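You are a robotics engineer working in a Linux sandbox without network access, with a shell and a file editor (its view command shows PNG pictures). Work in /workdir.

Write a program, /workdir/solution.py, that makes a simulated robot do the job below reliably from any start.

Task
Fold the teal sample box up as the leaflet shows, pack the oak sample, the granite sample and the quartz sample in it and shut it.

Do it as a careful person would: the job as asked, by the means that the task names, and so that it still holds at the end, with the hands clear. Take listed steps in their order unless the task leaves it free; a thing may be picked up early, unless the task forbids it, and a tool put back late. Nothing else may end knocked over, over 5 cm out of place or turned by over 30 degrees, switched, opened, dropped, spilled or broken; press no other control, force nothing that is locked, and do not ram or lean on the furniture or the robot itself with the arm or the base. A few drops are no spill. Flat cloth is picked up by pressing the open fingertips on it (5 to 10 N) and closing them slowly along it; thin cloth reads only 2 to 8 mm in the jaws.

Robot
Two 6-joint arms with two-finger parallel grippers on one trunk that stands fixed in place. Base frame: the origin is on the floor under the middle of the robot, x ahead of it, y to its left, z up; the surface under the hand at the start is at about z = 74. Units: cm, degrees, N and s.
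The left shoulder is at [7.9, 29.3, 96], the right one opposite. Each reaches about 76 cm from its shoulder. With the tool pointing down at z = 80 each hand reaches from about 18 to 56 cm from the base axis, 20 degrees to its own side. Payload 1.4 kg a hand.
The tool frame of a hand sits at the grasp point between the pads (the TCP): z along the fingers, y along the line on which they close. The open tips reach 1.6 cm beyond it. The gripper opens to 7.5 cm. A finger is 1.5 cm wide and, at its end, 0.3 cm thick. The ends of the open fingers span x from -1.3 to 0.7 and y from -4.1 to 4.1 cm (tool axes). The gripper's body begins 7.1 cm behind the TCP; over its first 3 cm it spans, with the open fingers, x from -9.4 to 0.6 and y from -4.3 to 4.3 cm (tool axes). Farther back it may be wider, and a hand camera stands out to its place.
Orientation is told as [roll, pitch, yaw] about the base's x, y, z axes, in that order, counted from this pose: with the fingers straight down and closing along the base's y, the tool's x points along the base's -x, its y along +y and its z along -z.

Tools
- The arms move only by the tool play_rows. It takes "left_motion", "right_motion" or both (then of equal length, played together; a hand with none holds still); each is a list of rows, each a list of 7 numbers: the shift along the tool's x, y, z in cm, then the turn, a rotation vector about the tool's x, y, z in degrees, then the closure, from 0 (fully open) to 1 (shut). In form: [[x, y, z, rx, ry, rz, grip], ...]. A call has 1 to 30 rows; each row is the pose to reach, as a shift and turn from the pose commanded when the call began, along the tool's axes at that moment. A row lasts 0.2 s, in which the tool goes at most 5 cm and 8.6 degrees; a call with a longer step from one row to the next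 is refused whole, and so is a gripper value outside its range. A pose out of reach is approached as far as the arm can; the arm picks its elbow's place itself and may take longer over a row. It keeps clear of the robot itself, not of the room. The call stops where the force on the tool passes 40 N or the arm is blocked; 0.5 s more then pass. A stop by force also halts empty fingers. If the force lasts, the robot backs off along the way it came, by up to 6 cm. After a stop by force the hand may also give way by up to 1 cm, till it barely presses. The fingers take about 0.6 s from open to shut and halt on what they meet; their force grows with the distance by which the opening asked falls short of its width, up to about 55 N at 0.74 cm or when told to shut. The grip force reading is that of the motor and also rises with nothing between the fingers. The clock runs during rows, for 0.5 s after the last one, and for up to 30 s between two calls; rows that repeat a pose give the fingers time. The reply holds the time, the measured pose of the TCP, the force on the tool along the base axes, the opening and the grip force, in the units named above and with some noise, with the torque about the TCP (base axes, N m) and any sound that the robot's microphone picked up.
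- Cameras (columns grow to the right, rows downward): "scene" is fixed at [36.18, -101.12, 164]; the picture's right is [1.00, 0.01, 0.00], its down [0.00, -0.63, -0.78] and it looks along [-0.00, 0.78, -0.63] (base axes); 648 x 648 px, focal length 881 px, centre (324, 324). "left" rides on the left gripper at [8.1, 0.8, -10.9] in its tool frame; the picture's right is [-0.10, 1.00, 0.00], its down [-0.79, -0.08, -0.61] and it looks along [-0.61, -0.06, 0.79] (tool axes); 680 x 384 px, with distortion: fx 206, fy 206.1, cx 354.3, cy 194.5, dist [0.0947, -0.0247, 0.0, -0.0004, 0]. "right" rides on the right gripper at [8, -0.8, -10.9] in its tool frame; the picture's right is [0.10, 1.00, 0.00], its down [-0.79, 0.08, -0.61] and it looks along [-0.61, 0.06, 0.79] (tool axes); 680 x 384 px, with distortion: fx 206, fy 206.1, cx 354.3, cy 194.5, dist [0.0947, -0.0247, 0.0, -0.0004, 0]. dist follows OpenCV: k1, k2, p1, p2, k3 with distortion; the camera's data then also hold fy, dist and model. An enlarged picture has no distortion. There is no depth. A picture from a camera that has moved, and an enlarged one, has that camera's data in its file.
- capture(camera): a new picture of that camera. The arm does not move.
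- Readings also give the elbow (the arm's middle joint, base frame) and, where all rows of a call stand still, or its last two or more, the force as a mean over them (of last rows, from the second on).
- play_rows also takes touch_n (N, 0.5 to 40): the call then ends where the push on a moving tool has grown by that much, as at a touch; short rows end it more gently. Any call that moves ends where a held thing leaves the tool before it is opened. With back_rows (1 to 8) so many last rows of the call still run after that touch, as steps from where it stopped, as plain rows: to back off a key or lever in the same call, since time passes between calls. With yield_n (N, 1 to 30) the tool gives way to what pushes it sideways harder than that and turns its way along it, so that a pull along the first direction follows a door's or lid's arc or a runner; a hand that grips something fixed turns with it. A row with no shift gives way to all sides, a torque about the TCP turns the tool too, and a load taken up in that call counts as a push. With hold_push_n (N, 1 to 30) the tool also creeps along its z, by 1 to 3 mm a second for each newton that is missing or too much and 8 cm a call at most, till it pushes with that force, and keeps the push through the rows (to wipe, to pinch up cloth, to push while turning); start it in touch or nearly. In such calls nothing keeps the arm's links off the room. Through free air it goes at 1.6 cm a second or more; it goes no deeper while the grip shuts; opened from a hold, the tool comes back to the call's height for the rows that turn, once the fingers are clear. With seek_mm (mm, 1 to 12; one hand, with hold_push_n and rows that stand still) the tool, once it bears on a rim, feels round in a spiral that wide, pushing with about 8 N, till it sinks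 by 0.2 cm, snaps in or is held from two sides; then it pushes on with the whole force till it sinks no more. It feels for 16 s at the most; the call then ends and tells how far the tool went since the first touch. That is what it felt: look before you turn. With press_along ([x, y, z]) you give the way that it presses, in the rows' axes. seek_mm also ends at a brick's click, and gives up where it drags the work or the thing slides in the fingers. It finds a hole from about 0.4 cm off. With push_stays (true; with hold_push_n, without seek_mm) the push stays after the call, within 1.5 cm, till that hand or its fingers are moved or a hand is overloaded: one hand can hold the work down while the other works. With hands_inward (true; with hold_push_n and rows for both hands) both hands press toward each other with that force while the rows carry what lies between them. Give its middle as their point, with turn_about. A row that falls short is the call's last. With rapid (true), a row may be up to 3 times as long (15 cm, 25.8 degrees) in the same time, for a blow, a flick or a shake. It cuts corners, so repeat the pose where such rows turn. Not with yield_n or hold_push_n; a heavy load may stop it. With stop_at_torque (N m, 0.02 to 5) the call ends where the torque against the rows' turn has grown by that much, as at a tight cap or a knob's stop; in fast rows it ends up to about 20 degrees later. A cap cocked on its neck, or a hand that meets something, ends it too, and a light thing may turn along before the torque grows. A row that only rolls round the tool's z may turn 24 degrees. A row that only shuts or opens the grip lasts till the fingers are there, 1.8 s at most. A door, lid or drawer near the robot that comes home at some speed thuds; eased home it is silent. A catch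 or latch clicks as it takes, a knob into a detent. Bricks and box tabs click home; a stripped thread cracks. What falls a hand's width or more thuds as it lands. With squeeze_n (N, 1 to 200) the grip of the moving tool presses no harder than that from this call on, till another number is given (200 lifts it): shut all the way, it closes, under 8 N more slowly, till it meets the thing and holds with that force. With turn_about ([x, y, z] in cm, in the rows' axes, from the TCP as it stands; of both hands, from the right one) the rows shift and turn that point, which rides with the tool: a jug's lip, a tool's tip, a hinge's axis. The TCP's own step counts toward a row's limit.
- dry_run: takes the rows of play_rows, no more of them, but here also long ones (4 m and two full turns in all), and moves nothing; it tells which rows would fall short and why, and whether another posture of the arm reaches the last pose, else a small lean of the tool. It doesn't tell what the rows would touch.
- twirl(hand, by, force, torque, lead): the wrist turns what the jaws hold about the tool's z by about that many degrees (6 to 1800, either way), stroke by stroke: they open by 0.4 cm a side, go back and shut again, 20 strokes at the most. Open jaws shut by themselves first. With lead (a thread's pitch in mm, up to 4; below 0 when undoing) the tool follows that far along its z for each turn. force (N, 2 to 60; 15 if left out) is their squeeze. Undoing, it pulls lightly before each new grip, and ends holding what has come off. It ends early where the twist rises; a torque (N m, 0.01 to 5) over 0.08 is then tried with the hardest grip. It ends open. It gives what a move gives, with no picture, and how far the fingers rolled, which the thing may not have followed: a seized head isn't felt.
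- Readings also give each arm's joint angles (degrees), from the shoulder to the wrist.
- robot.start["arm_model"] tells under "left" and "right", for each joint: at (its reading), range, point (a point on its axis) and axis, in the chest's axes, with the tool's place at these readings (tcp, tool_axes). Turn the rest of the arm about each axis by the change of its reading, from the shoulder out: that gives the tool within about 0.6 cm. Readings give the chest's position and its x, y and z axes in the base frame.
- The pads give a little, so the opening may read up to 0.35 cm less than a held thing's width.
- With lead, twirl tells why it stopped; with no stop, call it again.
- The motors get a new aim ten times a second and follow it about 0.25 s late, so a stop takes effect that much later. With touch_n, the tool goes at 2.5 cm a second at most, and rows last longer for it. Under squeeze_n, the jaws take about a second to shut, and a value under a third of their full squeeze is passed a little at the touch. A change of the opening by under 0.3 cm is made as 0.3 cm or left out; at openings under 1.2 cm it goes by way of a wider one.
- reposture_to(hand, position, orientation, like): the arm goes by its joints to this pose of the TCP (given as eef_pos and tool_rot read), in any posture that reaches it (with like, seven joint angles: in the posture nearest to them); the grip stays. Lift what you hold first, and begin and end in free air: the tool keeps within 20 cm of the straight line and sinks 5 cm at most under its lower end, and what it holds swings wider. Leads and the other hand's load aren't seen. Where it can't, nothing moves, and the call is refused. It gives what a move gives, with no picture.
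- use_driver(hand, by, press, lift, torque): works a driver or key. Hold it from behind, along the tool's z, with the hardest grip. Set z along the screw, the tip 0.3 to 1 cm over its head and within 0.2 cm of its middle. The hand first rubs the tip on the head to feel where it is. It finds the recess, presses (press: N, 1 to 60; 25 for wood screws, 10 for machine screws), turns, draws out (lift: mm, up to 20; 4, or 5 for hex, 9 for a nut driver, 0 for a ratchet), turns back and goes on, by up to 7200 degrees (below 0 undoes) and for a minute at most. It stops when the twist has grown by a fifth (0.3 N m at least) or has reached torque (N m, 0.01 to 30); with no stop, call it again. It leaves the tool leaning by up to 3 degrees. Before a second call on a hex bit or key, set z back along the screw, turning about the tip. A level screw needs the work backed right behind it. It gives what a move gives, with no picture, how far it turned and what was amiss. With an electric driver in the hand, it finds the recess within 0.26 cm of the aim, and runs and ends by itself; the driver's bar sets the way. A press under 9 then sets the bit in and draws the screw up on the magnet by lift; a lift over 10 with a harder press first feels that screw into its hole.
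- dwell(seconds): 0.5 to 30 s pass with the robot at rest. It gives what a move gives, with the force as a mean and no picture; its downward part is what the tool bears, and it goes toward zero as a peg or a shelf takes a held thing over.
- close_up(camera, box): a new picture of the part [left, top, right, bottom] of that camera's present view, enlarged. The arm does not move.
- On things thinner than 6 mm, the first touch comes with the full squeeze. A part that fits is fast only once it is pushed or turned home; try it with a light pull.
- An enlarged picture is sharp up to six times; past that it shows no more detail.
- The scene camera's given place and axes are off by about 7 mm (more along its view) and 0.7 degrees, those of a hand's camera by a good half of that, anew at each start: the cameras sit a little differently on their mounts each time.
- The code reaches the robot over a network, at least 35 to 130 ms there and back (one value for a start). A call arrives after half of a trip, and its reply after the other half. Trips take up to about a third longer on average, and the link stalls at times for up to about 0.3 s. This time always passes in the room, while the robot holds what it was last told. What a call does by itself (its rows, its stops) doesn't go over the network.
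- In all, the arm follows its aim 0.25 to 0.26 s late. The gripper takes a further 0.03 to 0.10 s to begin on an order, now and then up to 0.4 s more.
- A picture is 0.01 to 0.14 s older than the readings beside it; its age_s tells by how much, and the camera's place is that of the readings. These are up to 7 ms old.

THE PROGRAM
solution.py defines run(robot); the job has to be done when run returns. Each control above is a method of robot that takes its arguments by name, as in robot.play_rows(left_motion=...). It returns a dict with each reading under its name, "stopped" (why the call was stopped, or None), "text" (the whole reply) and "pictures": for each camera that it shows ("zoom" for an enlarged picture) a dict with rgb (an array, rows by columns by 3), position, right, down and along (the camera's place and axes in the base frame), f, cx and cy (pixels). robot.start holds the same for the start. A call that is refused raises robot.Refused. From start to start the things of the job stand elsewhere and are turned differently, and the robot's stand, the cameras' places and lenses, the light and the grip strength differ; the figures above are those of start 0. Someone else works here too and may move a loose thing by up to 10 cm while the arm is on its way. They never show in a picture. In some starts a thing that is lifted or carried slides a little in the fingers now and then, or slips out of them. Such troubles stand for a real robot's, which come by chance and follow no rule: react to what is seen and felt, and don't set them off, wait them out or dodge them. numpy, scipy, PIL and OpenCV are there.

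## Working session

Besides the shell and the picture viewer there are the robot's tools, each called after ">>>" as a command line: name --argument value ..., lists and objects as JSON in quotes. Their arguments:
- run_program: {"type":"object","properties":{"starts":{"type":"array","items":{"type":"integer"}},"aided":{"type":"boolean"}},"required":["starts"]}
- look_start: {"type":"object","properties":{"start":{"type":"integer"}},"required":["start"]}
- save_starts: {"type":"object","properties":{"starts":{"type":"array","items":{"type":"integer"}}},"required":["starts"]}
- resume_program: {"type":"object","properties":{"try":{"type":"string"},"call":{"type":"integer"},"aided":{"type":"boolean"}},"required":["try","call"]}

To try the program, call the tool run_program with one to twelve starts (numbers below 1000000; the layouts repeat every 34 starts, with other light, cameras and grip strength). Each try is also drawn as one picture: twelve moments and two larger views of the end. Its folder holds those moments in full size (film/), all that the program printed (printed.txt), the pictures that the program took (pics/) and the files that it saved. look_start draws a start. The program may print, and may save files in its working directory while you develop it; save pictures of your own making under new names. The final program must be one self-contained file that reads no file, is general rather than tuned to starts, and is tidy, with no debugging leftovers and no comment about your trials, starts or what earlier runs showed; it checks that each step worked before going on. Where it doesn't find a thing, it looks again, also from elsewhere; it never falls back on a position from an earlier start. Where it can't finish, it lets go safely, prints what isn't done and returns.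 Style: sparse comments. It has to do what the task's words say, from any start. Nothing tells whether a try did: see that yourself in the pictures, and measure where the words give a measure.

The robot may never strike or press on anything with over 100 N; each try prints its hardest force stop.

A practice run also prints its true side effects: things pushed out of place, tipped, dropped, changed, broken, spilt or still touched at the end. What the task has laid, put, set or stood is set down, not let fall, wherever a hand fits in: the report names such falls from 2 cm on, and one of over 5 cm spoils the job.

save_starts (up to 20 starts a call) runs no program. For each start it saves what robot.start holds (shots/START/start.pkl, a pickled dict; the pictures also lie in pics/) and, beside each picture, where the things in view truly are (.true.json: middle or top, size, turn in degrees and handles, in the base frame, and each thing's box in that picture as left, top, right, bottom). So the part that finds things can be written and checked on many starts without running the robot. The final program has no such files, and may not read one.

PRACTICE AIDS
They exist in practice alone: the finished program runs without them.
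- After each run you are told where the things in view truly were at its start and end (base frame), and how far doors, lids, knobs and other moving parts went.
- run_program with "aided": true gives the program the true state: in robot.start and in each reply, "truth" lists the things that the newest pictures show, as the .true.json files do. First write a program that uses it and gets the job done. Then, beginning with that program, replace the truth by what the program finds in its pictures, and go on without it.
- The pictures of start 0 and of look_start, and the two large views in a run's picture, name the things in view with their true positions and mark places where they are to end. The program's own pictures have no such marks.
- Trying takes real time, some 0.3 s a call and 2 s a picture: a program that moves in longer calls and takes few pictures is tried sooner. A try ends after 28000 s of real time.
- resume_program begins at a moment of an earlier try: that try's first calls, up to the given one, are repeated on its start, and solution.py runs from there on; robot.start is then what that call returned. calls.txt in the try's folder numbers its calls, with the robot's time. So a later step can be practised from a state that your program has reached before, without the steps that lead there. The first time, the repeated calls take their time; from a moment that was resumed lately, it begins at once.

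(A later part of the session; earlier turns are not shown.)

```bash
cd /workdir; cat moves.py survey.py
```

```text
from survey import *

# ---- Folding. Each move is a generator: it plans for a given box, yields its margin, and acts when resumed.

SPOTS = {'side': (-6, -3, 0, 3, 6), 'wall': (-2, 0, 2), 'wing': (-2, 0, 2), 'flap': (-5, 0, 5)}
SPRING = {'side': .6, 'ear': .18, 'wing': .4, 'flap': .5}
HOLDING, SWEEPING, STIRRING = leaning([0, 15, 30, 42], 30), leaning([0, 8, 16, 24]), leaning([0, 12, 22], 15)
SIDES, FRONT_EARS, BACK_EARS, WINGS = ([f'left {part}', f'right {part}'] for part in ('side', 'front ear', 'back ear', 'wing'))
ROLLED = [dict(zip(('front wall', 'wall top', 'inner wall'), angles)) for angles in
          [*grid((0, 15, 30, 42, 52, 60), (0, 35), range(20, 130, 15)), (90, 75, 105), (90, 90, 90)]]
# Rolling the front wall: the pushing fingertip's place and force (outward, upward), the opening and the lean
RISING = [[12, -.1, 0, 0, 0, 35], [9.2, 0, -1, 0, 0, 35], [8.5, 2.6, -1, 1.2, 0, 35], [6.4, 5, -2.5, 1, 0, 35],
          [4.2, 6.4, -3, 0, 0, 35], [4.2, 6.4, -3, -.5, 6, 35], [1.7, 7.1, -3.3, -1.5, 6, 35], [-.9, 6.9, -3.5, -3, 5, 35],
          [-1.8, 6.1, -4, -8, 4, 35]]
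RISEN = [[-.9, 6.6, 0, 0, 7.5, 35], [-4.2, 6.2, -2, 0, 7.5, 35], [-5.6, 6.5, -8, 0, 7.5, 35], [-2.6, 5.6, -7, 0, 3.8, 40]]
ROLLING = [[-2.2, 5, -3, -9.5, 3.8, 35], [-2.2, 3.8, -2, -10.5, 3.3, 25], [-2.1, 2.7, 0, -8, 2.8, 12], [-2.1, 1.8, 0, -3, 2.6, 0],
           [-.32, 1.8, 0, 0, 0, 0]]


def kind(name):
    return name.split()[-1]


def hanging_on(name):
    return [other for other in HINGES if name in lineage(other)]


def across_jaws(out, pitches):
    """Upright tool rotations whose jaws close along `out`, either way round."""
    return np.concatenate([turn(out, pitches) @ turn(Z, bearing(out) + yaw) @ DOWN for yaw in (-90, 90)])


def crease_moment(name, angle, start):
    """N cm: the card is springy at first and then gives."""
    return SPRING[kind(name)] * np.maximum(np.minimum(angle - start, 16 + .365 * (angle - 16)), 0)


def arc(out, up, angle):
    """The directions along a panel and off its outer face."""
    return np.outer(cosd(angle), out) + np.outer(sind(angle), up), np.outer(sind(angle), out) - np.outer(cosd(angle), up)


def any_angle(name, low=-48, high=126):
    return [{name: angle} for angle in range(low, high, 4)]


class Folder(Surveyor):
    def with_holder(self, box, strokes, spots, costs, force, slabs, rotations=HOLDING, grip=1):
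        """The best stroke and a place where the other hand can hold the card down meanwhile, with their margin."""
        found = -np.inf, -1, None, None
        for stroke in sorted((s for s in strokes if s.margin > -.5), key=lambda s: -s.score):
            arm, middle = stroke.arm, stroke.points[len(stroke.points) // 2]
            for cost, spot in sorted(zip(costs(stroke), spots), key=lambda c: c[0]):
                if stroke.score + 2 - cost < found[0] + .3 or spot[0] < self.edge + 2 or (spot - middle)[1] * arm.side > 5:
                    continue
                holder = Stroke(arm.other, rotations, [spot], -Z * force, TIP, grip, (tilt_of(rotations) / 30) ** 2 + cost, slabs, stroke.swept)
                if stroke.score + holder.score > found[0] and route(arm, arm.parked, stroke.q[0], self.slabs(box), 1, np.r_[holder.swept])[0] > 0:
                    found = stroke.score + holder.score, min(stroke.margin, holder.margin), stroke, holder
        return found[1:]

    def land(self, arm, q, grip=1, near=.25, sink=.5, check=False, **options):
        """Brings a hand down on the card or the table without skidding."""
        above = arm.raised(q, 1.5)
        self.go(arm, above, grip, **{'squeeze_n': 200, **options})
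        if check:
            self.confirm(arm)
        self.settle(arm, above, 2 * near)
        close = arm.raised(q, .5)
        self.must({arm: [arm.q + close - above]}, speed=1)
        self.settle(arm, close, near)
        self.must({arm: [arm.q + arm.raised(q, -sink) - close]}, speed=1)

    def hold(self, holder):
        self.land(holder.arm, holder.q[0], near=.5, check=True)
        self.must({holder.arm: holder.command}, speed=1.5)
        self.tell(holder.arm, 'hold', holder.points[0])  #dev

    def must(self, paths, *grip, **options):
        if not self.play(paths, *grip, **options):
            raise Trouble('a move was cut short')

    def release(self, arm, height=3, grip=None):
        """Takes the load off a hand, opens it if asked, and lifts it."""
        self.play({arm: [arm.now]}, rest=0)
        if grip is not None:
            self.jaws(arm, grip)
        self.play({arm: [arm.raised(arm.q, height)]}, speed=2, rest=0)

    def crease(self, box, name, top=58, squeeze=22):
        """Starts a fold: one finger holds the card down behind the crease while the other lifts the cut edge."""
        middle, axis, out, _ = box.crease(name)
        length, fold, pitches, force = PANELS[name][3], np.linspace(0, top, 6), np.arange(-25, 26, 5.), -27 * Z - 7 * out

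        def rolling(R, width):
            """Tool rotations and the inner fingertip's place on the tool, as the jaws roll over it."""
            span = np.c_[width - length + length * cosd(fold), length * sind(fold)]
            span, R = np.r_[[7.5 * heading(-2.3)[:2]], span], R[..., None, :, :]
            tips = TIP - X * np.clip(8 * R[..., 2, :1], -.6, .6) + Y * (np.sign(R[..., 1] @ -out) * (norm(span) / 2 + .1))[..., None]
            return turn(axis, bearing(span)) @ R, tips
        spots = [middle + axis * s - out * (6.95 - length) + Z * CARD / 2 for s in SPOTS[kind(name)]]
        spots = [p for p in spots if min(p[0], p[0] + 7.7 * out[0]) > self.edge + 1]
        if not spots:
            yield -1
        (R, fingers), slabs = rolling(across_jaws(out, pitches), 6.8), self.slabs(box, spared=hanging_on(name))
        stroke = best(Stroke(arm, R, [spot] * 7, force, fingers, .1, np.tile(np.abs(pitches), 2) / 25 + norm(spot - middle) / 12, slabs)
                      for arm in self.arms for spot in spots)
        yield stroke.margin
        self.stirred = [any_angle(name, 0, 60)]
        arm, spot, finger = stroke.arm, stroke.points[0], fingers[stroke.choice, 0]
        self.land(arm, stroke.q[0], 0, .15, check=True, squeeze_n=squeeze)
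        self.tell(arm, 'landed', arm.tip(finger) - spot)  #dev
        self.must({arm: [arm.loaded(stroke.q[0], spot + out * 1.6, force * Z)]}, speed=1)
        self.bear(arm, arm.tip(finger) + out * 1.6, force)
        self.tell(arm, 'bear', arm.tip(finger) - spot, arm.tip(finger * [1, -1, 1]) - spot - out * 7.7, 'cop', (100*arm.torque+np.cross(Z*1.6,arm.force)) @ axis / max(arm.force[2], 1))  #dev
        self.jaws(arm, 1, 8, squeeze_n=squeeze)
        self.tell(arm, 'clamp', self.reply[arm.name + '_grasp_force'])  #dev
        if arm.width < length + .6:
            raise Trouble('the finger slid over the edge')
        R, fingers = rolling(arm.forward(arm.now)[1], arm.width)
        spot = arm.tip(fingers[1])
        self.play({arm: arm.loaded(arm.reach(spot, R, fingers), spot, force)[2:]}, rest=1)
        self.tell(arm, 'rolled')  #dev
        self.release(arm, 4, 0)

    def sweep(self, box, name, top, dwell=0):
        """Bends a started fold far over with one finger, so that it springs back to about upright."""
        middle, axis, out, up = box.crease(name)
        length, start = PANELS[name][3], box.angle[name]
        angle = np.array([start, *[a for a in range(30, 165, 15) if start + 5 < a < top - 5], top])
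        (along, face), overlap = arc(out, up, angle), np.interp(angle, [45, 90, 120, 150], [.9, 1.6, 1.6, 1])
        radius = length - overlap
        tips = np.where((angle < 90)[:, None], along * length - np.outer(overlap, up) + out * .5, along * radius[:, None] + face * .45)
        tips[:, 2] = np.maximum(tips[:, 2] * (angle != start if start < 55 else 1), -.1)
        slope = np.interp(angle, [0, 60, 90, 120, 150, 180], [10, 10, -10, -50, -78, -90])
        moment = crease_moment(name, angle, start) * np.interp(angle, [120, 150, 160], [1, 1.8, 2.8] if kind(name) == 'side' else [1, 1.2, 1.5])
        forces = (moment / np.where(angle < 90, length, radius) / sind(angle + slope))[:, None] * arc(-out, up, slope)[0]
        tips, forces, angle = np.r_[tips[:1] + out * 1.3, tips], np.r_[[0 * Z], forces], np.r_[start, angle]
        lean = -np.degrees(np.arcsin(SWEEPING[:, :, 2] @ out))
        usable = (SWEEPING[:, :, 0] @ out < .25) & (lean > -3)
        R, cost, slabs = SWEEPING[usable], np.abs(lean[usable] - 14) / 20, self.slabs(box.folded({name: angle}), hanging_on(name))
        strokes = [Stroke(arm, R, middle + axis * s + tips, forces, cost=cost + tilt_of(R) / 50 + abs(s) / 10, slabs=slabs)
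                   for arm in self.arms for s in SPOTS[kind(name)]]
        parent = PANELS[name][0]
        spots = box.point(parent, *grid((-6, -2, 2, 6), (-4, 0, 4) if parent == 'floor' else (10.5, 15, 19, 23)).T, CARD / 2)
        spots = spots[(spots - middle) @ out < -length - 3]
        margin, stroke, holder = self.with_holder(box, strokes, spots, lambda stroke: np.abs((spots - stroke.points[0]) @ axis) / 15, 19,
                                                  self.slabs(box) + box.folded({name: top}).slabs())
        yield margin
        self.stirred = [any_angle(name, 0)] + [any_angle(ear) for ear in hanging_on(name)[1:]]
        arm = stroke.arm
        self.hold(holder)
        self.land(arm, stroke.q[0], near=.35, sink=.2)
        self.tell(arm, 'down', stroke.points[0])  #dev
        self.must({arm: stroke.command[1:]}, speed=1.5, rest=5)
        self.tell(arm, 'swept', stroke.points[-1], -forces[-1])  #dev
        if dwell:
            self.take(self.robot.dwell(seconds=dwell))
        back = [arm.raised(q, .5) for q in stroke.q[angle >= 100][::-1]]
        self.play({arm: back + [arm.raised(back[-1], 4)]}, speed=2, rest=0)
        self.release(holder.arm)

    def tuck_ear(self, box, name, top, dwell=0):
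        """One hand holds the side upright, so that its ear clears the floor; the other pushes the ear well past the corner."""
        side = PANELS[name][0]
        upright = box.folded({side: 89})
        middle, axis, out, up = upright.crease(name)
        start, radius = box.angle[name], 4.
        angle = np.r_[start, np.linspace(start, top, 8)]
        along, face = arc(out, up, angle)
        tips = middle + along * radius + face * np.r_[1.35, [.15] * 8][:, None]
        tips[:, 2] = TABLE + 2.2
        forces = -face * (crease_moment(name, angle, start) * np.interp(angle, [130, 160], [1, 1.7]) / radius)[:, None]
        R = np.concatenate([STIRRING[:, None] @ turn(Z, -np.sign(axis[2]) * share * (angle - start)) for share in (0, .25, .5)])
        proud = bulge(R, -face, 2.6)
        R, proud = R[proud.max(-1) < 2], proud[proud.max(-1) < 2]
        strokes = [Stroke(arm, R, tips + face * proud[..., None], forces, cost=tilt_of(R[:, 0]) / 40 + proud.mean(-1),
                          slabs=self.slabs(upright, spared=[name])) for arm in self.arms]
        foot, hinge, outward, _ = box.crease(side)
        margin, stroke, holder = self.with_holder(box, strokes, foot + np.outer([0, 3, 6], -out) + 2.4 * Z, lambda stroke: [0, 0, 0], 14,
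                                                  self.slabs(box, spared=[side]), turn(hinge, -1) @ across_jaws(outward, np.arange(-45, 46, 7.5)), .5)
        yield margin
        self.stirred = [any_angle(name)]
        arm, helper, held = stroke.arm, holder.arm, holder.q[0]
        self.take_hold(helper, helper.raised(held, 3.6), held, .5)
        self.must({helper: holder.command}, speed=1.5)
        self.tell(helper, 'hold', holder.points[0]); self.peek(name, 7)  #dev
        self.go(arm, stroke.q[0], 1, squeeze_n=200)
        self.settle(arm, stroke.q[0], .4)
        self.must({arm: stroke.command[1:]}, speed=1.5)
        self.tell(arm, 'swept', stroke.points[-1], -forces[-1]); self.tell(helper, 'hold'); self.peek(name, 7)  #dev
        if dwell:
            self.take(self.robot.dwell(seconds=dwell))
        back = stroke.q[angle > 65][::-1]
        self.play({arm: [*back, arm.raised(back[-1], 5)]}, speed=2, rest=0)
        tipped = turn(hinge, 4)
        self.play({helper: [helper.reach(foot + tipped @ (helper.tip() - foot), tipped @ holder.R[0])]})
        self.jaws(helper, .5)
        self.play({helper: [helper.raised(helper.q, 4)]}, speed=2, rest=0)

    def take_hold(self, arm, above, q, grip, squeeze=25):
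        """Comes down over a raised panel and takes it between the fingers."""
        self.go(arm, above, grip, squeeze_n=squeeze)
        self.settle(arm, above)
        self.confirm(arm)
        self.must({arm: [arm.q + q - above]}, speed=1.5)
        self.settle(arm, q, .7)
        self.jaws(arm, 1, 6)
        self.tell(arm, 'grip', arm.tip(q=q))  #dev

    def slide(self, box, name, goal=None, angle=None):
        """Takes a raised panel between the fingers, which sets it to their angle, and slides the box to a new pose."""
        lift, goal = (0, box.pose) if goal is None else (.7, goal)
        angle = angle or max(box.angle[name], 50)
        half = max(PANELS[name][3] * sind(abs(angle - box.angle[name])) + .5, 1.9)
        radius, grip = max(2.2, ((half + .3) * cosd(angle) + .2) / sind(angle)), 1 - half / 3.75
        pitches, poses = np.arange(-30, 31, 10.), np.linspace(box.pose, goal, 5)[[0, 0, 1, 2, 3, 4, 4]]
        middle, axis, out, up = box.moved([0, 0, 0]).crease(name)
        R = turn(Z, poses[:, 2]) @ (turn(axis, angle - 90) @ across_jaws(out, pitches))[:, None]
        tips = middle + np.outer(radius + np.r_[3.3, [0] * 5, 3.3], arc(out, up, angle)[0]) + np.outer([0, 0, 1, 1, 1, .3, 0], Z * lift)
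        slabs = self.slabs(box, spared=PANELS)
        near = [(placed(centre[None], poses)[:, 0], turn(Z, poses[:, 2]) @ axes, size, which)
                for centre, axes, size, which in box.moved([0, 0, 0]).slabs(spared=[name])]
        stroke = best(Stroke(arm, R, placed((tips + axis * s)[:, None], poses)[:, 0], grip=grip, slabs=slabs + near,
                             cost=np.tile(np.abs(pitches), 2) / 30 + abs(s) / 15) for arm in self.arms for s in SPOTS[kind(name)])
        yield stroke.margin
        self.stirred = [any_angle(name, 0)]
        arm, q = stroke.arm, stroke.q
        self.take_hold(arm, *q[:2], grip)
        self.box = box.moved(goal)
        self.must({arm: q[2:6]}, speed=2, spin=4)
        self.settle(arm, q[5], .4)
        self.jaws(arm, grip)
        self.play({arm: [q[6]]}, speed=2, rest=0)

    def roll(self, box):
        """Raises the front wall by its far edge, rolls the inner wall over the ears, and pinches the two together."""
        middle, axis, out, up = box.crease('front wall')
        way = np.array((RISING if box.angle['front wall'] < 30 else RISEN) + ROLLING)
        slabs, strokes = self.slabs(box, spared=hanging_on('front wall') + FRONT_EARS), []
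        for arm, s, pitch in product(self.arms, (0, -3.5, 3.5), np.arange(-30, 31, 15.)):
            R = turn(axis, -way[:, 5]) @ across_jaws(out, [pitch])[:, None]
            pusher = TIP + Y * (np.sign(R[..., 1] @ -out) * way[:, 4] / 2)[..., None]
            strokes.append(Stroke(arm, R, middle + axis * s + way[:, :2] @ [out, up], way[:, 2:4] @ [out, up], pusher, .3,
                                  abs(pitch) / 30 + abs(s) / 12, slabs))
        spots = box.point('floor', *grid((-4, 0, 4), (1, 4, 7, 11)).T, CARD / 2)
        margin, stroke, holder = self.with_holder(box, strokes, spots, lambda stroke: norm(spots - middle) / 20, 16, self.slabs(box))
        yield margin
        self.stirred = [ROLLED]
        arm, grips = stroke.arm, 1 - way[:, 4] / 7.5
        self.hold(holder)
        self.land(arm, stroke.q[0], grips[0], .35, .2)
        self.must({arm: stroke.command[1:-1]}, grips[1:-1], speed=1, spin=3)
        self.tell(arm, 'rolled', arm.tip() - arm.tip(q=stroke.q[-2])); self.peek()  #dev
        if arm.tip()[2] > TABLE + 3.6:
            raise Trouble('the fingers did not get down beside the front wall')
        self.settle(arm, stroke.q[-2], 1.1)
        self.must({arm: [arm.now + stroke.q[-1] - stroke.q[-2]]}, 1, speed=1, rest=7)
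        self.tell(arm, 'pinch'); self.peek()  #dev
        if not .7 < arm.width < 1.15:
            raise Trouble('the inner wall did not come down')
        self.seat(arm)
        self.release(arm, 7, .3)
        self.release(holder.arm)

    def seat(self, arm):
        """With the pinch eased, the inner finger strokes the inner wall down, so that its tabs enter the slots."""
        for squeeze in (15, 8, 8, 200, 8):
            self.jaws(arm, 1, 6, squeeze_n=squeeze)
            self.tell(arm, 'eased', self.reply[arm.name + '_grasp_force'])  #dev
            if self.reply[arm.name + '_grasp_force'] < 12:
                break
        self.must({arm: [arm.loaded(arm.now, arm.tip(), -24 * Z)]}, speed=.5, rest=4)
        self.listen()
        self.tell(arm, 'seated', self.reply.get('heard')); self.peek()  #dev

    def listen(self):
        self.clicked |= 'click' in (self.reply.get('heard') or '')

    def latch(self, box):
        """Presses the doubled front wall home, with the fingertips' length across it."""
        middle, axis, out, _ = box.crease('front wall')
        roll, pitch, yaw = grid(range(-24, 25, 12), (-12, 0, 12), (-25, 0, 25, 155, 180, 205)).T
        R = turn(out, roll) @ turn(axis, pitch) @ turn(Z, bearing(out) + yaw) @ DOWN
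        slabs = self.slabs(box.folded(ROLLED[-1]), hanging_on('front wall') + SIDES, FRONT_EARS)
        stroke = best(Stroke(arm, R, [middle + axis * s - out * .5 + 5.3 * Z], -26 * Z, cost=(roll / 30) ** 2 + (pitch / 15) ** 2 + abs(s) / 10, slabs=slabs)
                      for arm in self.arms for s in (0, -4, 4))
        yield stroke.margin
        self.stirred = [ROLLED]
        arm, q, spot = stroke.arm, stroke.q[0], stroke.points[0]
        self.land(arm, arm.raised(q, .3), near=.12, check=True)
        self.tell(arm, 'landed', spot)  #dev
        for force in (14, 22, 29):
            self.must({arm: [arm.loaded(q, spot, -Z * force)]}, speed=1)
            self.listen()
            self.tell(arm, 'latch', spot, self.reply.get('heard')); self.peek()  #dev
            if arm.tip()[2] < spot[2] - 2:
                raise Trouble('the finger missed the top of the wall')
        self.pressed = True
        self.release(arm)
from arms import *

# ---- Knowing where things are

COARSE, FINE = (4, 4, 3, 2, 1.2, .7, .4, .3, .3), (1.5, 1, .6, .4, .3, .3)
ANYWHERE = grid(np.arange(17, 79, 2), np.arange(-66, 63, 2), np.arange(0, 180, 30))


def sample_gap(pose, points):
    """Least distance over the table from a sample to the points."""
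    d = np.abs((points * [1, 1, 0] - pose * [1, 1, 0]) @ turn(Z, pose[2]))[..., :2] - SAMPLE[:2]
    return norm(np.maximum(d, 0)).min(-1)


class Surveyor(Body):
    def __init__(self, robot):
        super().__init__(robot)
        self.box, self.loose, self.packed = Box([40, 0, 0]), {}, {}
        self.squared = set()
        self.stirred, self.lost, self.doubted, self.clicked, self.pressed = [], [], False, False, False

    def slabs(self, box=None, touched=(), spared=()):
        """What the arms must keep off; for a box in another place, samples in its way count as gone."""
        box = box or self.box
        leaning = turn(Z, self.leaflet[2]) @ turn(Y, LEAFLET_LEAN)
        found = [(np.r_[self.leaflet[:2], TABLE] + leaning[:, 2] * LEAFLET[2], leaning, LEAFLET + [1.4, 1.4, 0], ALL)]
        for name, pose in self.loose.items():
            if name not in spared and (np.array_equal(box.pose, self.box.pose) or sample_gap(pose, placed(self.outline, box.pose)) > 3):
                found.append((np.r_[pose[:2], TABLE + 1], turn(Z, pose[2]), SAMPLE + [1, 1, 1], ALL))
        return found + box.slabs(touched, spared)

    def leaflet_gap(self, points):
        depth, across, up = np.moveaxis((points - np.r_[self.leaflet[:2], TABLE]) @ turn(Z, self.leaflet[2]), -1, 0)
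        return np.maximum(up * np.tan(np.radians(LEAFLET_LEAN)) - depth, np.abs(across) - LEAFLET[1]).min(-1)

    def way(self, arm, q, grip, effort=0):
        other = arm.other
        return route(arm, arm.q, q, self.slabs(), grip, other.told(np.array([other.q, other.now]), other.grip), effort)

    def go(self, arm, q, grip=None, **options):
        grip, other = arm.grip if grip is None else grip, arm.other
        if other.at(other.parked) and arm_gap(arm.balls(q, grip), other.balls(other.q, 0)) < 10:
            self.play({other: [other.aside]}, rest=0)
        gap, way = self.way(arm, q, grip, 10)
        arm.tried.append(q)
        if gap < 0: self.log('route gap %.1f' % gap)  #dev
        if not self.play({arm: way}, grip, **options):
            raise Trouble('the way was blocked')

    def park(self):
        for arm in sorted(self.arms, key=lambda arm: (arm.at(arm.aside), -self.way(arm, arm.parked, 0)[0])):
            if not arm.at(arm.parked):
                self.go(arm, arm.parked, 0)
            self.anchor(arm)

    def overview(self, aside=0):
        """Steep pictures of the whole table."""
        views = []
        for x, z, pitch in ((29, 96.5, 5), (43, 101, -12), (51, 104, -27)):
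            self.play({arm: [arm.reach(np.array([x, (32 + aside) * arm.side, z]), turn(Y, pitch) @ DOWN)] for arm in self.arms}, 0, rest=3)
            views += [self.picture(arm, (left, 0, left + 320, 181)) for arm in self.arms for left in (40, 350)]
        self.play({arm: [arm.parked] for arm in self.arms})
        return views

    def tour(self, arm, count=7):
        """Pictures of the flat blank from postures as unlike as can be."""
        middle = self.box.point('floor', 0, 6)
        R = leaning([15, 32], 30)[:, None]
        tips = grid((28, 35, 42), middle[1] + np.arange(-12, 13, 8), (TABLE + 7, TABLE + 14))
        lens = tips + apply(R, arm.mount[0] - TIP)
        ray = apply(R, [-.35, 0, 1])
        aimed = (norm(lens + ray * ((TABLE - lens[..., 2]) / ray[..., 2])[..., None] - middle) < 13) & (ray[..., 2] < -.6)
        q = arm.reach(tips, R + 0 * lens[..., None])[aimed]
        q = q[arm.slack(q) > 10]
        B = arm.balls(q, 0)
        free = (trunk_gap(B) > 3) & (arm_gap(B, arm.other.balls(arm.other.q, 0)) > 4) & (room_gap(B, self.slabs()) > 3)
        q, chosen, views = q[free], [arm.parked], []
        for _ in range(count):
            chosen.append(q[np.argmax(norm((q[:, None] - chosen) / [40, 40, 40, 30, 25, 90]).min(1))])
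        for pose in sorted(chosen[1:], key=lambda pose: pose[5]):
            self.go(arm, pose, 0, rest=3)
            views.append(self.picture(arm, (140, 10, 570, 253)))
        self.park()
        return views

    def study(self):
        """Finds the blank and, from pictures of it, how the arms truly stand; then all the rest."""
        for aside in (0, 8, -8):
            chart = self.overview(aside)
            for arm in self.arms:
                arm.table_colour = table_colour([view for view in chart if view.arm is arm])
            self.leaflet = find_leaflet(chart)[1]
            views = chart + [self.picture(None, (0, 0, *self.scene.rgb.shape[1::-1]))]
            spots = grid(np.arange(22, 62, 3), np.arange(-36, 37, 3), np.arange(-90, 90, 12))
            guesses = [find_box(chart, self.box, spots + [0, 0, yaw]) for yaw in (0, 180)]
            if self.calibrate(views, max(guesses, key=lambda guess: self.calibrate(views, guess))) < .4:
                continue
            tours = {arm: self.tour(arm) for arm in self.arms}
            fingertips = {arm: find_fingertips(tours[arm]) for arm in self.arms}
            self.box, shares = fit(self.box, sum(tours.values(), views), COARSE, {}, 2, fingertips)
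            self.log('study %.2f' % shares['all'], self.box.pose, *[arm.errors for arm in self.arms])  #dev
            if shares['all'] > .5:
                self.scene.slip, self.scene.spread = views[-1].slip, np.repeat([.2, .1], 3)
                self.scene.place()
                self.leaflet, self.edge, self.places = find_leaflet(chart)[1], find_table_edge(chart), find_places(chart)
                return self.find_samples(SAMPLES, chart)
        raise Trouble('the flat box was not found')

    def calibrate(self, views, guess):
        for arm in self.arms:
            arm.errors = np.zeros(15)
        for view in views:
            view.slip = np.zeros(6)
        self.box, shares = fit(guess, views, COARSE, {}, 4, dict.fromkeys(self.arms, ()))
        return shares['all']

    def find_samples(self, names, views=None):
        poses = ANYWHERE[self.leaflet_gap(placed(rectangle(5, 2.3, 1), ANYWHERE)) > -1]
        for aside in (0, 8, -8, 16):
            views = views or self.overview(aside)
            found = {name: find_sample(views, name, poses) for name in names}
            self.log('samples', found, 'leaflet', self.leaflet, 'edge', self.edge)  #dev
            self.loose.update({name: pose for name, (score, pose) in found.items() if score > .9})
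            names, views = [name for name in names if found[name][0] <= .9], None
            if not names:
                return
        raise Trouble(f'the {names[0]} sample was not found')

    @property
    def outline(self):
        """Points all over the box, were it at the origin."""
        return spread_over(self.box.moved([0, 0, 0]))

    def survey(self):
        """Measures the box anew, the folds just worked on over their whole range."""
        self.park()
        views, box = [], self.box
        for aside in (None, 0, 8):
            if aside is not None:
                views = self.overview(aside)
                box = find_box(views, box, self.box.pose + grid(np.arange(-18, 19, 3), np.arange(-18, 19, 3), np.arange(-60, 61, 10)))
            around = np.r_[box.corners(), box.corners() * [1, 1, 0] + (TABLE + 5) * Z]
            views += [view for arm in self.arms for view in self.look(arm, around, 2)] + self.look(None, around)
            box = fit(box, views, COARSE, {}, 3)[0]
            for states in self.stirred:
                box = scan(box, views, states, 2 if len(states[0]) > 1 else .7)
            box, shares = fit(box, views, FINE, dict.fromkeys(HINGES, 6))
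            self.seen(box, shares)  #dev
            if shares['all'] > .4:
                self.box, self.stirred = box, []
                return
        raise Trouble('the box was lost from view')

    def confirm(self, arm):
        """A last look before touching the box, in case it was moved."""
        around = self.box.corners()
        seen, shares = fit(self.box, self.look(arm, around) + self.look(None, around), FINE, {})
        self.log('confirm %.2f' % shares['all'], seen.pose - self.box.pose)  #dev
        self.doubted = not self.doubted and (shares['all'] < .3 or norm((seen.pose - self.box.pose) / [1, 1, 4]) > .7)
        if self.doubted:
            raise Trouble('the box is not where it was')
```

```bash
cd /workdir; cat job.py packing.py box.py dev.py
```

```text
from packing import *

# ---- The job

STARTED = 11


class Job(Packer):
    def carry_out(self, move):
        try:
            next(move, None)
        except Trouble as trouble:
            self.log('trouble:', trouble)  #dev
            self.let_go()
        self.survey()
        if self.lost:
            self.find_samples(self.lost)
            self.lost = []

    def let_go(self):
        for arm in self.arms:
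            if not arm.at(arm.parked) and not arm.at(arm.aside):
                self.release(arm, 5, 0 if arm.width > .15 else None)

    def fits(self, poses, outline):
        """Whether the box lies safely on the table, clear of the robot and the leaflet."""
        points = placed(outline, poses)
        return (points[..., 0].mean(-1) > self.edge + 4) & (points[..., 0].min(-1) > 10) & (self.leaflet_gap(points) > .8)

    def stations(self, handy):
        """Poses for the box, those like the handy one first. That one is meant for a box with its lid to the left."""
        x, y, yaw = handy
        if cosd(self.box.pose[2]) < 0:
            y, yaw = -y, 180 - yaw
        offsets = grid(np.arange(-12, 14, 1.5), np.arange(-24, 25, 3), np.arange(-60, 61, 7.5))
        poses = [x, y, self.box.pose[2] + wrap(yaw - self.box.pose[2])] + offsets[np.argsort(norm(offsets / [1, 2, 6]))]
        return poses[self.fits(poses, self.outline)]

    def work(self, what, pending, handy, tries=9):
        """Makes moves until none is pending; slides the box elsewhere when none can be made where it stands."""
        enough, before = .3, None
        for _ in range(tries):
            moves = pending(self.box)
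            if not moves:
                return
            if before != (before := [(move.func, move.keywords.get('name')) for move in moves]):
                for arm in self.arms:
                    arm.tried = []
            plans = [move(self.box) for move in moves]
            margins = [next(plan) for plan in plans]
            self.log(what, [(move.func.__name__, move.keywords.get('name')) for move in moves], np.array(margins))  #dev
            if max(margins) > enough:
                self.carry_out(plans[np.argmax(margins)])
                enough = .3
            else:
                self.bring_box(self.station(moves, handy))
                enough = -.3
        if pending(self.box):
            raise Trouble(what)

    def station(self, moves, handy):
        found = []
        for pose in self.stations(handy)[:500]:
            margins = np.array([next(move(self.box.moved(pose))) for move in moves])
            if found or margins.max() > 0:
                found.append((min(margins.max(), 1.2) + .3 * (margins > .7).sum() - .02 * len(found), pose))
            if len(found) > (5 if max(found, default=[0], key=lambda f: f[0])[0] > 1.3 else 60):
                break
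        if not found:
            raise Trouble('no place was found to work on the box')
        self.log('station', *max(found, key=lambda f: f[0]), len(found))  #dev
        return max(found, key=lambda f: f[0])[1]

    def way_to(self, goal):
        """The next pose on the way to the goal, and a panel to slide the box by."""
        box, outline = self.box, self.outline
        names = [name for name in SIDES + ['inner wall', 'flap'] if name in SIDES or box.angle['front wall'] < 10]
        for raised in (True, False):
            for share, back in ((1, 0), (.6, 0), (.5, 3), (.3, 0), (.5, 6), (0, 4)):
                pose = box.pose + share * (goal - box.pose) - [back, 0, 0]
                if self.leaflet_gap(placed(outline, np.linspace(box.pose, pose, 6)[1:])).min() < 0:
                    continue
                options = []
                for name in names:
                    if (box.angle[name] > STARTED) == raised:
                        margin = next(self.slide(box if raised else box.folded({name: 20}), name, pose))
                        options.append((min(margin, 1 if raised else next(self.crease(box, name)), 1) + box.angle[name] / 900, name))
                if options and max(options)[0] > .1:
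                    return pose, max(options)[1]
        raise Trouble('the box cannot be moved')

    def bring_box(self, goal):
        for _ in range(8):
            pose, name = self.way_to(goal)
            path = placed(self.outline, np.r_[np.linspace(self.box.pose, pose, 6), [goal]])
            in_way = [sample for sample, at in self.loose.items() if sample_gap(at, path[1:-1]).min() < 1 or sample_gap(at, path[-1]) < 3]
            self.log('bring', pose, name, in_way)  #dev
            if in_way:
                self.put_aside(in_way[0], path.reshape(-1, 3))
                continue
            move = self.slide(self.box, name, pose) if self.box.angle[name] > STARTED else self.crease(self.box, name)
            next(move)
            self.carry_out(move)
            if norm((self.box.pose - goal) / [1, 1.5, 4]) < 1.5:
                return
        raise Trouble('the box cannot be moved')

    def put_aside(self, name, taken):
        places, around = self.places, placed(rectangle(7, 4.5, 0), self.places)
        others = np.concatenate([taken] + [placed(rectangle(5, 2.3, 0), at) for other, at in self.loose.items() if other != name])
        gaps = np.array([sample_gap(place, others) for place in places])
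        free = (gaps > 5) & (self.leaflet_gap(around) > 3) & (around[..., 0].min(-1) > self.edge)
        cost = (norm(places[:, :2] - self.loose[name][:2]) / 40 - np.minimum(gaps, 16) / 6 - np.minimum(np.abs(places[:, 1]), 48) / 15)[free]
        chosen = np.argsort(cost)[:150]
        move = self.carry(self.box, name, places[free][chosen], cost[chosen])
        if not len(chosen) or next(move) < 0:
            raise Trouble(f'the {name} sample is in the way')
        self.carry_out(move)
        self.log('aside', name, self.loose[name])  #dev

    def bends(self, names, least, top, dwell=0):
        def pending(box):
            return [partial(self.tuck_ear, name=name, top=top, dwell=dwell) if kind(name) == 'ear' else
                    partial(self.sweep, name=name, top=top, dwell=dwell) if box.angle[name] > STARTED else partial(self.crease, name=name)
                    for name in names if box.angle[name] < least]
        return pending

    def front_wall(self, box):
        if box.angle['front wall'] > 80 and box.angle['wall top'] > 45:
            return [] if self.clicked and self.pressed else [partial(self.latch)]
        if box.angle['inner wall'] < STARTED and box.angle['front wall'] < STARTED:
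            return [partial(self.crease, name='inner wall')]
        leaning = [name for name in SIDES if box.angle[name] < 89.5 and name not in self.squared]
        return [partial(self.square, name=name) for name in leaning] or [partial(self.roll)]

    def square(self, box, name):
        """Sets a side upright, so that its ear lies low enough for the front wall to roll over it."""
        move = self.slide(box, name, angle=93)
        yield next(move)
        next(move, None)
        self.squared.add(name)

    def fold(self):
        self.work('raising the sides', self.bends(SIDES, 88.5, 160, 3), (39, 0, 22))
        self.mark('sides')  #dev
        self.work('turning the front ears in', self.bends(FRONT_EARS, 84, 155), (38, 0, 0))
        self.mark('ears')  #dev
        self.work('rolling the front wall', self.front_wall, (39, 2, 10), 6)
        self.mark('wall')  #dev
        self.work('turning the back ears in', self.bends(BACK_EARS, 84, 155), (38, 0, -5))
        self.work('raising the wings', self.bends(WINGS, 86, 160), (35, -8, -18))
        self.work('raising the flap', self.bends(['flap'], 62, 125), (35, -8, -18))
        self.mark('folded')  #dev

    def packing(self, box):
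        slots = in_room(box, SLOTS)
        for name, pose in list(self.loose.items()):
            for i, slot in enumerate(slots):
                if (apart(slot, pose) < [2, .9, 10]).all():
                    self.packed[name] = i
                    del self.loose[name]
        free = [i for i in range(len(slots)) if i not in self.packed.values()]
        goals = slots[[0] if 0 in free else free]
        return [partial(self.carry, name=name, goals=goals) for name in SAMPLES if name in self.loose][:1]

    def closing(self, box):
        slope = box.angle['back wall'] + box.angle['lid']
        if slope > 174:
            return []
        return [partial(self.shut if box.point('lid', 0, 28.35)[2] > TABLE + 2.5 else self.lift_lid)]

    def finish(self):
        self.fold()
        self.find_samples(SAMPLES)
        self.work('packing the samples', self.packing, (38, -2, -5))
        self.mark('packed')  #dev
        self.work('shutting the lid', self.closing, (38, -2, -5), 7)
from moves import *

# ---- Packing and shutting

SLOTS = np.array([[0, .3, 90], [-5.5, .3, 90], [5.5, .3, 90]])
LID = [{'back wall': wall, 'lid': lid} for wall, lid in [*grid(range(0, 91, 15), range(0, 91, 15)), (7, 5)]]


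def in_room(box, poses):
    return np.c_[box.point('floor', *poses[:, :2].T)[:, :2], poses[:, 2] + box.pose[2]]


def apart(a, b):
    """From one pose of a sample to another: along it, across it, and the turn."""
    return np.abs(np.r_[((b - a) @ turn(Z, a[2]))[:2], wrap(2 * (b - a)[2]) / 2])


class Packer(Folder):
    def glance(self, arm, name, guess):
        """Where a hand that hovers over a sample sees it."""
        views = self.look(arm, placed(rectangle(9, 7, 1), guess))
        score, pose = find_sample(views, name, guess + grid(np.arange(-4, 5, 2), np.arange(-4, 5, 2), (-30, 0, 30)))
        self.log('glance %.2f' % score, name, pose, apart(guess, pose), self.robot.truth.get(name + ' sample', {}).get('centre'))  #dev
        return pose if score > .7 else None

    def carry(self, box, name, goals, costs=0):
        """Takes a sample by its width and sets it down in the best of the given poses."""
        start = self.loose[name]
        goal, here, there, pitch = grid(range(len(goals)), (0, 180), (0, 180), np.arange(-40, 41, 10)).T
        goals, costs = goals[goal.astype(int)], (costs + np.zeros(len(goals)))[goal.astype(int)]
        ends = np.stack([start + np.outer(here, Z), goals + np.outer(there, Z)], 1)[:, [0, 0, 1, 1]]
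        R = turn(Z, ends[..., 2]) @ DOWN @ turn(Y, pitch[:, None])
        points = ends * [1, 1, 0] + np.outer(TABLE + np.array([4.5, .7, 8, .9]), Z)
        slabs = self.slabs(box, spared=[name])
        stroke = best(Stroke(arm, R, points, grip=.27, cost=np.abs(pitch) / 20 + costs, slabs=slabs) for arm in self.arms)
        yield stroke.margin
        arm, (above, pick, over, put), goal = stroke.arm, stroke.q, goals[stroke.choice]
        wide = room_gap(arm.balls(pick, 0), slabs) > 0
        self.go(arm, above, 0 if wide else .17, squeeze_n=30)
        self.settle(arm, above)
        seen = self.glance(arm, name, start)
        if seen is None or (apart(start, seen) > [1.2, .7, 9]).any():
            self.lost = [name] * (seen is None)
            self.loose[name] = start if seen is None else seen
            raise Trouble(f'the {name} sample is not where it was')
        self.lost = [name]
        self.must({arm: [arm.q + pick - above]}, speed=1.5)
        self.settle(arm, pick, .35)
        self.jaws(arm, 1, 6)
        self.tell(arm, 'grip', stroke.points[1])  #dev
        self.check_grip(arm)
        self.must({arm: [arm.raised(pick, 8)]}, speed=2, carrying=True)
        self.check_grip(arm)
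        self.go(arm, over, speed=3, carrying=True)
        self.settle(arm, over, carrying=True)
        low = arm.raised(put, 2.4)
        self.must({arm: [arm.q + low - over]}, speed=1.5, carrying=True)
        self.settle(arm, low, carrying=True)
        self.check_grip(arm)
        self.must({arm: [arm.q + arm.raised(put, -1.3) - low]}, speed=1, carrying=True)
        self.tell(arm, 'put', stroke.points[3])  #dev
        self.play({arm: [arm.q + arm.raised(put, -.3) - arm.raised(put, -1.3)]}, rest=0)
        self.jaws(arm, .28)
        self.must({arm: [arm.raised(put, 2), over]}, speed=2, rest=0)
        self.jaws(arm, 0)
        seen = self.glance(arm, name, goal)
        if seen is not None:
            self.loose[name], self.lost = seen, []

    def check_grip(self, arm):
        if not 4.1 < arm.width < 4.9:
            raise Trouble('the sample is not held')

    def lift_lid(self, box, top=50):
        """Lifts the lid by a wing, so that it stays far enough off the table for a finger to get under."""
        axis = box.crease('back wall')[1]
        angle = np.r_[0, np.linspace(0, top, 5), top / 2, top / 2]
        swung = box.folded({'back wall': .75 * angle, 'lid': .25 * angle})
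        leans = np.tile(np.arange(-30, 11, 10.), 2)
        R = turn(axis, leans[:, None] + angle) @ (turn(Z, box.pose[2] + np.repeat([90, 270], 5)) @ DOWN)[:, None]
        slabs = self.slabs(swung, ['lid'], WINGS)
        stroke = best(Stroke(arm, R, swung.point('lid', u, 23.5, np.array([5.3, *[1.6] * 6, 6])), grip=.55, cost=np.abs(leans + 20) / 30, slabs=slabs)
                      for arm in self.arms for u in (-9.2, 9.2))
        yield stroke.margin
        self.stirred = [LID, any_angle('left wing', 60), any_angle('right wing', 60)]
        arm, q = stroke.arm, stroke.q
        self.take_hold(arm, *q[:2], .55, 15)
        self.must({arm: q[2:7]}, speed=2, spin=5)
        self.jaws(arm, .55)
        self.must({arm: q[7:]}, speed=2, rest=0)

    def shut(self, box):
        """One hand swings the lid over and down while the other tucks the flap in behind the front wall."""
        _, axis, out, up = box.crease('back wall')
        wall = np.maximum([0, 0, 30, 50, 70, 85, 90, 90, 90, 90, 90, 90], min(box.angle['back wall'], 90))
        lid = np.maximum([0, 0, 16, 26, 30, 32, 42, 55, 65, 75, 82, 92], min(box.angle['lid'], 55))
        swung, slope = box.folded({'back wall': wall, 'lid': lid}), wall + lid
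        tips = np.where((slope < 60)[:, None], swung.point('lid', 0, 28.35) - 2 * Z - .3 * out,
                        swung.point('lid', 0, np.interp(slope, [60, 130], [26, 22]), -.5))
        tips[0] += 2 * out
        tips[:, 2] = np.maximum(tips[:, 2], TABLE + .6)
        forces = -arc(out, up, slope)[1] * np.r_[0, 0, np.interp(slope[2:], [0, 60, 155, 165, 172, 182], [0, 1.5, 2.5, 4, 6, 14])][:, None]
        R = turn(axis, -np.interp(slope, [0, 90], [30, 20])) @ leaning([0, 15])[:, None]
        cost, slabs = 2 * np.maximum(R[:, 0, :, 0] @ out, 0) + tilt_of(R[:, -1]) / 30, self.slabs(swung, ['lid', 'flap'])
        swings = [Stroke(arm, R, tips + axis * s, forces, cost=cost + abs(s) / 10, slabs=slabs) for arm in self.arms for s in (-4, 0, 4)]

        flap = min(box.angle['flap'], 100)
        tucked = box.folded({'back wall': 90, 'lid': np.array([65, 65, 65, 75, 79, 79]), 'flap': np.array([flap, flap, 112, 108, 104, 104])})
        tips = tucked.point('flap', 0, 28.35 + np.array([2.4, 2.4, 2.4, 2.2, 1.8, 1.8]), -.5)
        tips[0] -= 2.5 * out
        tips[-1] += Z - 3 * out
        R = turn(axis, 30) @ leaning([0, 15])
        R = R[R[:, :, 0] @ out > -.3]
        cost, slabs = bulge(R, out, 3) + tilt_of(R) / 30, self.slabs(tucked, hanging_on('front wall') + ['lid', 'flap'])
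        pairs = [(swing, Stroke(swing.arm.other, R, tips + axis * s, np.outer([0, 0, 3, 3, 3, 0], out), cost=cost + abs(s) / 10, slabs=slabs,
                                avoid=[balls[8:-1] for balls in swing.swept])) for swing in swings if swing.margin > -.5 for s in (-4, 0, 4)]
        if not pairs:
            yield -1
        swing, tuck = max(pairs, key=lambda pair: pair[0].score + pair[1].score)
        yield min(swing.margin, tuck.margin)
        self.stirred = [LID, any_angle('flap', 0)]
        arm, helper = swing.arm, tuck.arm
        self.go(arm, swing.q[0], 1, squeeze_n=200)
        self.settle(arm, swing.q[0], .4)
        self.confirm(arm)
        self.must({arm: swing.command[1:9]}, speed=2)
        self.tell(arm, 'swung', swing.points[8]); self.peek()  #dev
        self.box = box.folded({'back wall': 90, 'lid': 60})
        self.go(helper, tuck.q[0], 1, squeeze_n=200)
        self.settle(helper, tuck.q[0])
        self.must({helper: tuck.command[1:3]}, speed=1)
        self.tell(helper, 'tuck', tuck.points[2]); self.peek()  #dev
        for i in (0, 1):
            self.must({arm: [swing.command[9 + i]], helper: [tuck.command[3 + i]]}, speed=.6)
            self.tell(arm, 'lower', swing.points[9 + i]); self.tell(helper, 'tuck', tuck.points[3 + i]); self.peek()  #dev
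        self.must({helper: [tuck.q[-1]]}, speed=1.5, rest=0)
        self.go(helper, helper.parked, 0)
        self.must({arm: swing.command[-1:]}, speed=1)
        self.tell(arm, 'pressed', swing.points[-1]); self.peek()  #dev
        self.release(arm, 6)
from core import *

# ---- The box: u runs to its right, v toward its lid

CARD = 0.3
# name: parent, middle of the crease and outward heading on the flat blank, length, half the extent along the crease
PANELS = {
    'floor': (None, (0, -8.15), 90, 16.3, 9.65),
    'left side': ('floor', (-9.65, 0), 180, 4.95, 7.81),
    'right side': ('floor', (9.65, 0), 0, 4.95, 7.81),
    'left front ear': ('left side', (-12.2, -7.81), -90, 6.05, 2.22),
    'right front ear': ('right side', (12.2, -7.81), -90, 6.05, 2.22),
    'left back ear': ('left side', (-12.2, 7.81), 90, 5.65, 2.22),
    'right back ear': ('right side', (12.2, 7.81), 90, 5.65, 2.22),
    'front wall': ('floor', (0, -8.15), -90, 4.92, 9.8),
    'wall top': ('front wall', (0, -13.07), -90, .68, 9.4),
    'inner wall': ('wall top', (0, -13.75), -90, 4.8, 9.3),
    'back wall': ('floor', (0, 8.15), 90, 4.91, 9.65),
    'lid': ('back wall', (0, 13.06), 90, 15.29, 9.21),
    'left wing': ('lid', (-9.21, 21), 180, 4.05, 6.5),
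    'right wing': ('lid', (9.21, 21), 0, 4.05, 6.5),
    'flap': ('lid', (0, 28.35), 90, 4.05, 8.4),
}
HINGES = list(PANELS)[1:]
# Convex pieces of the blank's right half
PIECES = [
    ('floor', [(9.65, -8.15), (9.65, 8.15)]),
    ('front wall', [(9.8, -13.07), (9.8, -8.15)]),
    ('wall top', [(9.42, -13.75), (9.42, -13.07)]),
    ('inner wall', [(9.15, -18.55), (9.42, -13.75)]),
    ('back wall', [(9.68, 8.15), (9.68, 13.06)]),
    ('lid', [(9.21, 13.06), (9.21, 28.35)]),
    ('flap', [(8.68, 28.35), (7.5, 32.4)]),
    ('inner wall', [(3.85, -18.87), (6.85, -18.87), (7.15, -18.55), (3.55, -18.55)]),
    ('right side', [(9.65, -7.81), (14.6, -7.81), (14.6, 7.81), (9.65, 7.81)]),
    ('right front ear', [(10, -13.87), (13.5, -13.87), (14.43, -11.8), (14.43, -7.81), (10, -7.81)]),
    ('right back ear', [(10, 7.81), (14.43, 7.81), (14.43, 11.4), (13.5, 13.45), (10, 13.45)]),
    ('right wing', [(9.21, 13.62), (10.6, 14.2), (11.8, 15.45), (12.7, 16.9), (13.27, 18.1), (13.27, 26.1), (9.21, 27.75)]),
    ('slot', [(3.55, -7.68), (7.15, -7.68), (7.15, -7.32), (3.55, -7.32)]),
]


def lineage(name):
    return [] if name == 'floor' else [name] + lineage(PANELS[name][0])


class Piece:
    """A prism of card, with points along its cut edges."""

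    def __init__(self, name, corners):
        self.teal = name != 'slot'
        self.name, half = name if self.teal else 'floor', CARD / 2 + .01 * (not self.teal)
        a = self.corners = np.c_[corners, np.zeros(len(corners))]
        b = np.roll(a, -1, 0)
        along = (b - a) / norm(b - a)[:, None]
        self.sides, self.middles = np.cross(along, Z), (a + b) / 2
        self.normals, self.offsets = np.vstack([Z, -Z, self.sides]), np.r_[half, half, dot(self.sides, a)]
        counts = np.ceil(norm(b - a) / .6).astype(int)
        rim = np.concatenate([p + np.outer(np.arange(.5, n) / n, q - p) for p, q, n in zip(a, b, counts)])
        self.rim, self.along = np.r_[rim + half * Z, rim - half * Z], np.tile(np.repeat(along, counts, 0), (2, 1))

    def join(self, pieces):
        def covered(points):
            return self.teal & np.any([(points @ p.normals.T < p.offsets).all(-1) for p in pieces if p.teal], 0)
        cut = ~covered(self.rim * [1, 1, 0] + .05 * np.cross(self.along, Z))
        self.rim, self.along = self.rim[cut], self.along[cut]
        self.colours = np.r_[self.teal, self.teal, covered(self.middles + .05 * self.sides)]


def cut_blank():
    pieces = []
    for name, corners in PIECES:
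        twin = [(-u, v) for u, v in corners[::-1]]
        if len(corners) == 2:
            pieces.append(Piece(name, corners + twin))
        else:
            pieces += [Piece(name, corners), Piece(name.replace('right', 'left'), twin)]
    for piece in pieces:
        piece.join(pieces)
    return pieces


BLANK = cut_blank()


class Box:
    def __init__(self, pose, angle=()):
        self.pose, self.angle = np.array(pose, float), {**dict.fromkeys(HINGES, 0.), **dict(angle)}
        self.frames = {'floor': (turn(Z, self.pose[2]), np.array([*self.pose[:2], TABLE + CARD / 2]))}

    def folded(self, angle):
        return Box(self.pose, {**self.angle, **angle})

    def moved(self, pose):
        return Box(pose, self.angle)

    def frame(self, name):
        """Rotation and shift that carry a panel from the flat blank to the room."""
        if name not in self.frames:
            parent, middle, out = PANELS[name][:3]
            (R, t), fold, middle = self.frame(parent), turn(heading(out - 90), self.angle[name]), np.array([*middle, 0])
            self.frames[name] = R @ fold, t + apply(R, middle - fold @ middle)
        return self.frames[name]

    def point(self, name, u, v, w=0):
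        R, t = self.frame(name)
        return t + apply(R, np.stack(np.broadcast_arrays(u, v, w), -1))

    def crease(self, name):
        """Middle of a panel's crease, its axis, and the parent's outward direction and inner normal."""
        parent, middle, out = PANELS[name][:3]
        R, t = self.frame(parent)
        return t + R @ [*middle, 0], R @ heading(out - 90), R @ heading(out), R[:, 2]

    def corners(self, names=PANELS):
        return np.concatenate([self.point(p.name, *p.corners.T) for p in BLANK if p.name in names])

    def slabs(self, touched=(), spared=()):
        """The panels that stand up, each with the balls of the arm that must keep off it."""
        found = []
        for name, (_, middle, out, length, half) in PANELS.items():
            R, t = self.frame(name)
            centre = t + apply(R, [*middle, 0] + heading(out) * length / 2)
            axes, size = R @ turn(Z, out), np.array([length / 2, half, CARD / 2])
            if name not in spared and np.max(centre[..., 2] + np.abs(axes[..., 2, :]) @ size) > TABLE + .6:
                found.append((centre, axes, size, BULK if name in touched else ALL))
        return found
"""dev: Job with logging, truth comparison and checkpoints"""
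from rig import *
from job import *
import traceback,os
SHORT=lambda n:''.join(w[0] for w in n.split())
class Dev(Job):
    slow=0
    def __init__(s,robot,resume=None,n=None):
        s.f=open('log.txt','w');s.saved=False
        if resume:
            m,start,state,truth=pickle.load(open(resume,'rb'))
            if start is None:start,state['scene']=pickle.load(open(os.path.dirname(resume)+'/start.pkl','rb'))
            tap=Tap(robot);tap.start=start;tap.n=n or m;tap.truth={**truth,**tap.truth}
            s.squared=set();s.clicked=s.pressed=False;s.__dict__.update(state);s.robot=tap;s.reply=robot.start
            for a in s.arms:a.tried=[]
        else:super().__init__(Tap(robot))
        s.robot.out=s.log;s.story=[]
    def log(s,*a):
        t=' '.join(('%.1f'%x if isinstance(x,(float,np.floating)) else str(x)) for x in a);t=t.replace('np.float64','').replace('array','')
        print(s.robot.n,t,file=s.f,flush=True)
        if t.startswith('trouble'):s.story.append('['+t[9:]+']')
    def picture(s,arm,window):
        v=super().picture(arm,window);s.robot.shots.append((s.robot.n,arm and arm.name,arm and arm.width,arm and (arm.order.copy(),arm.force.copy())));pickle.dump(s.robot.shots,open('shots.pkl','wb'));return v
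    def tell(s,arm,tag,*more):
        s.log('   ',tag,arm.name[0],'tip',arm.tip(),'rpy',to_rpy(arm.forward(arm.now)[1]).round(0),'F',arm.force,'w %.2f'%arm.width,*more)
    def truly(s,keys=None):
        if 'teal sample box' not in s.robot.truth:return ''
        t=s.robot.true_box();return 'TRUE %s '%t.pose+' '.join('%s %.0f'%(SHORT(k),t.angle[k]) for k in keys or HINGES if abs(t.angle[k])>2)
    def seen(s,box,shares):
        s.log('  seen %.2f'%shares['all'],box.pose,' '.join('%s %.0f(%.1f)'%(SHORT(k),v,shares[k]) for k,v in box.angle.items() if abs(v)>3),s.truly())
    def peek(s,name='front wall',half=13):
        H=s.box.crease(name)[0];s.look(None,H+grid((-half,half),(-half,half),(0,5)));s.log('      ',s.truly())
    def carry_out(s,move):
        L=move.gi_frame.f_locals;op=move.__name__;name=L.get('name') or '';n=s.robot.n;s.log('>',op,name)
        super().carry_out(move);s.save('c%d'%s.robot.n)
        s.story.append('(%.0f,%.0f,%.0f)'%tuple(s.box.pose) if op=='slide' else '%s-%s%s'%(op[:2],SHORT(name),'=%.0f'%s.box.angle[name] if name in HINGES else ''))
    def save(s,tag):
        if not s.saved:pickle.dump(({**s.robot.start},s.scene),open('start.pkl','wb'));s.saved=True
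        pickle.dump((s.robot.n,None,{k:v for k,v in s.__dict__.items() if k not in('robot','f','reply','views','story','scene','saved')},s.robot.truth),open(tag+'.pkl','wb'))
    def mark(s,tag):
        s.save(tag);s.log('CHECKPOINT',tag);s.story.append('<%s@%d>'%(tag,s.robot.n))
    def guard(s,f):
        try:f()
        except Trouble as t:s.story.append('FAILED: %s'%t)
        except Exception:traceback.print_exc()
        print(' '.join(s.story))
```

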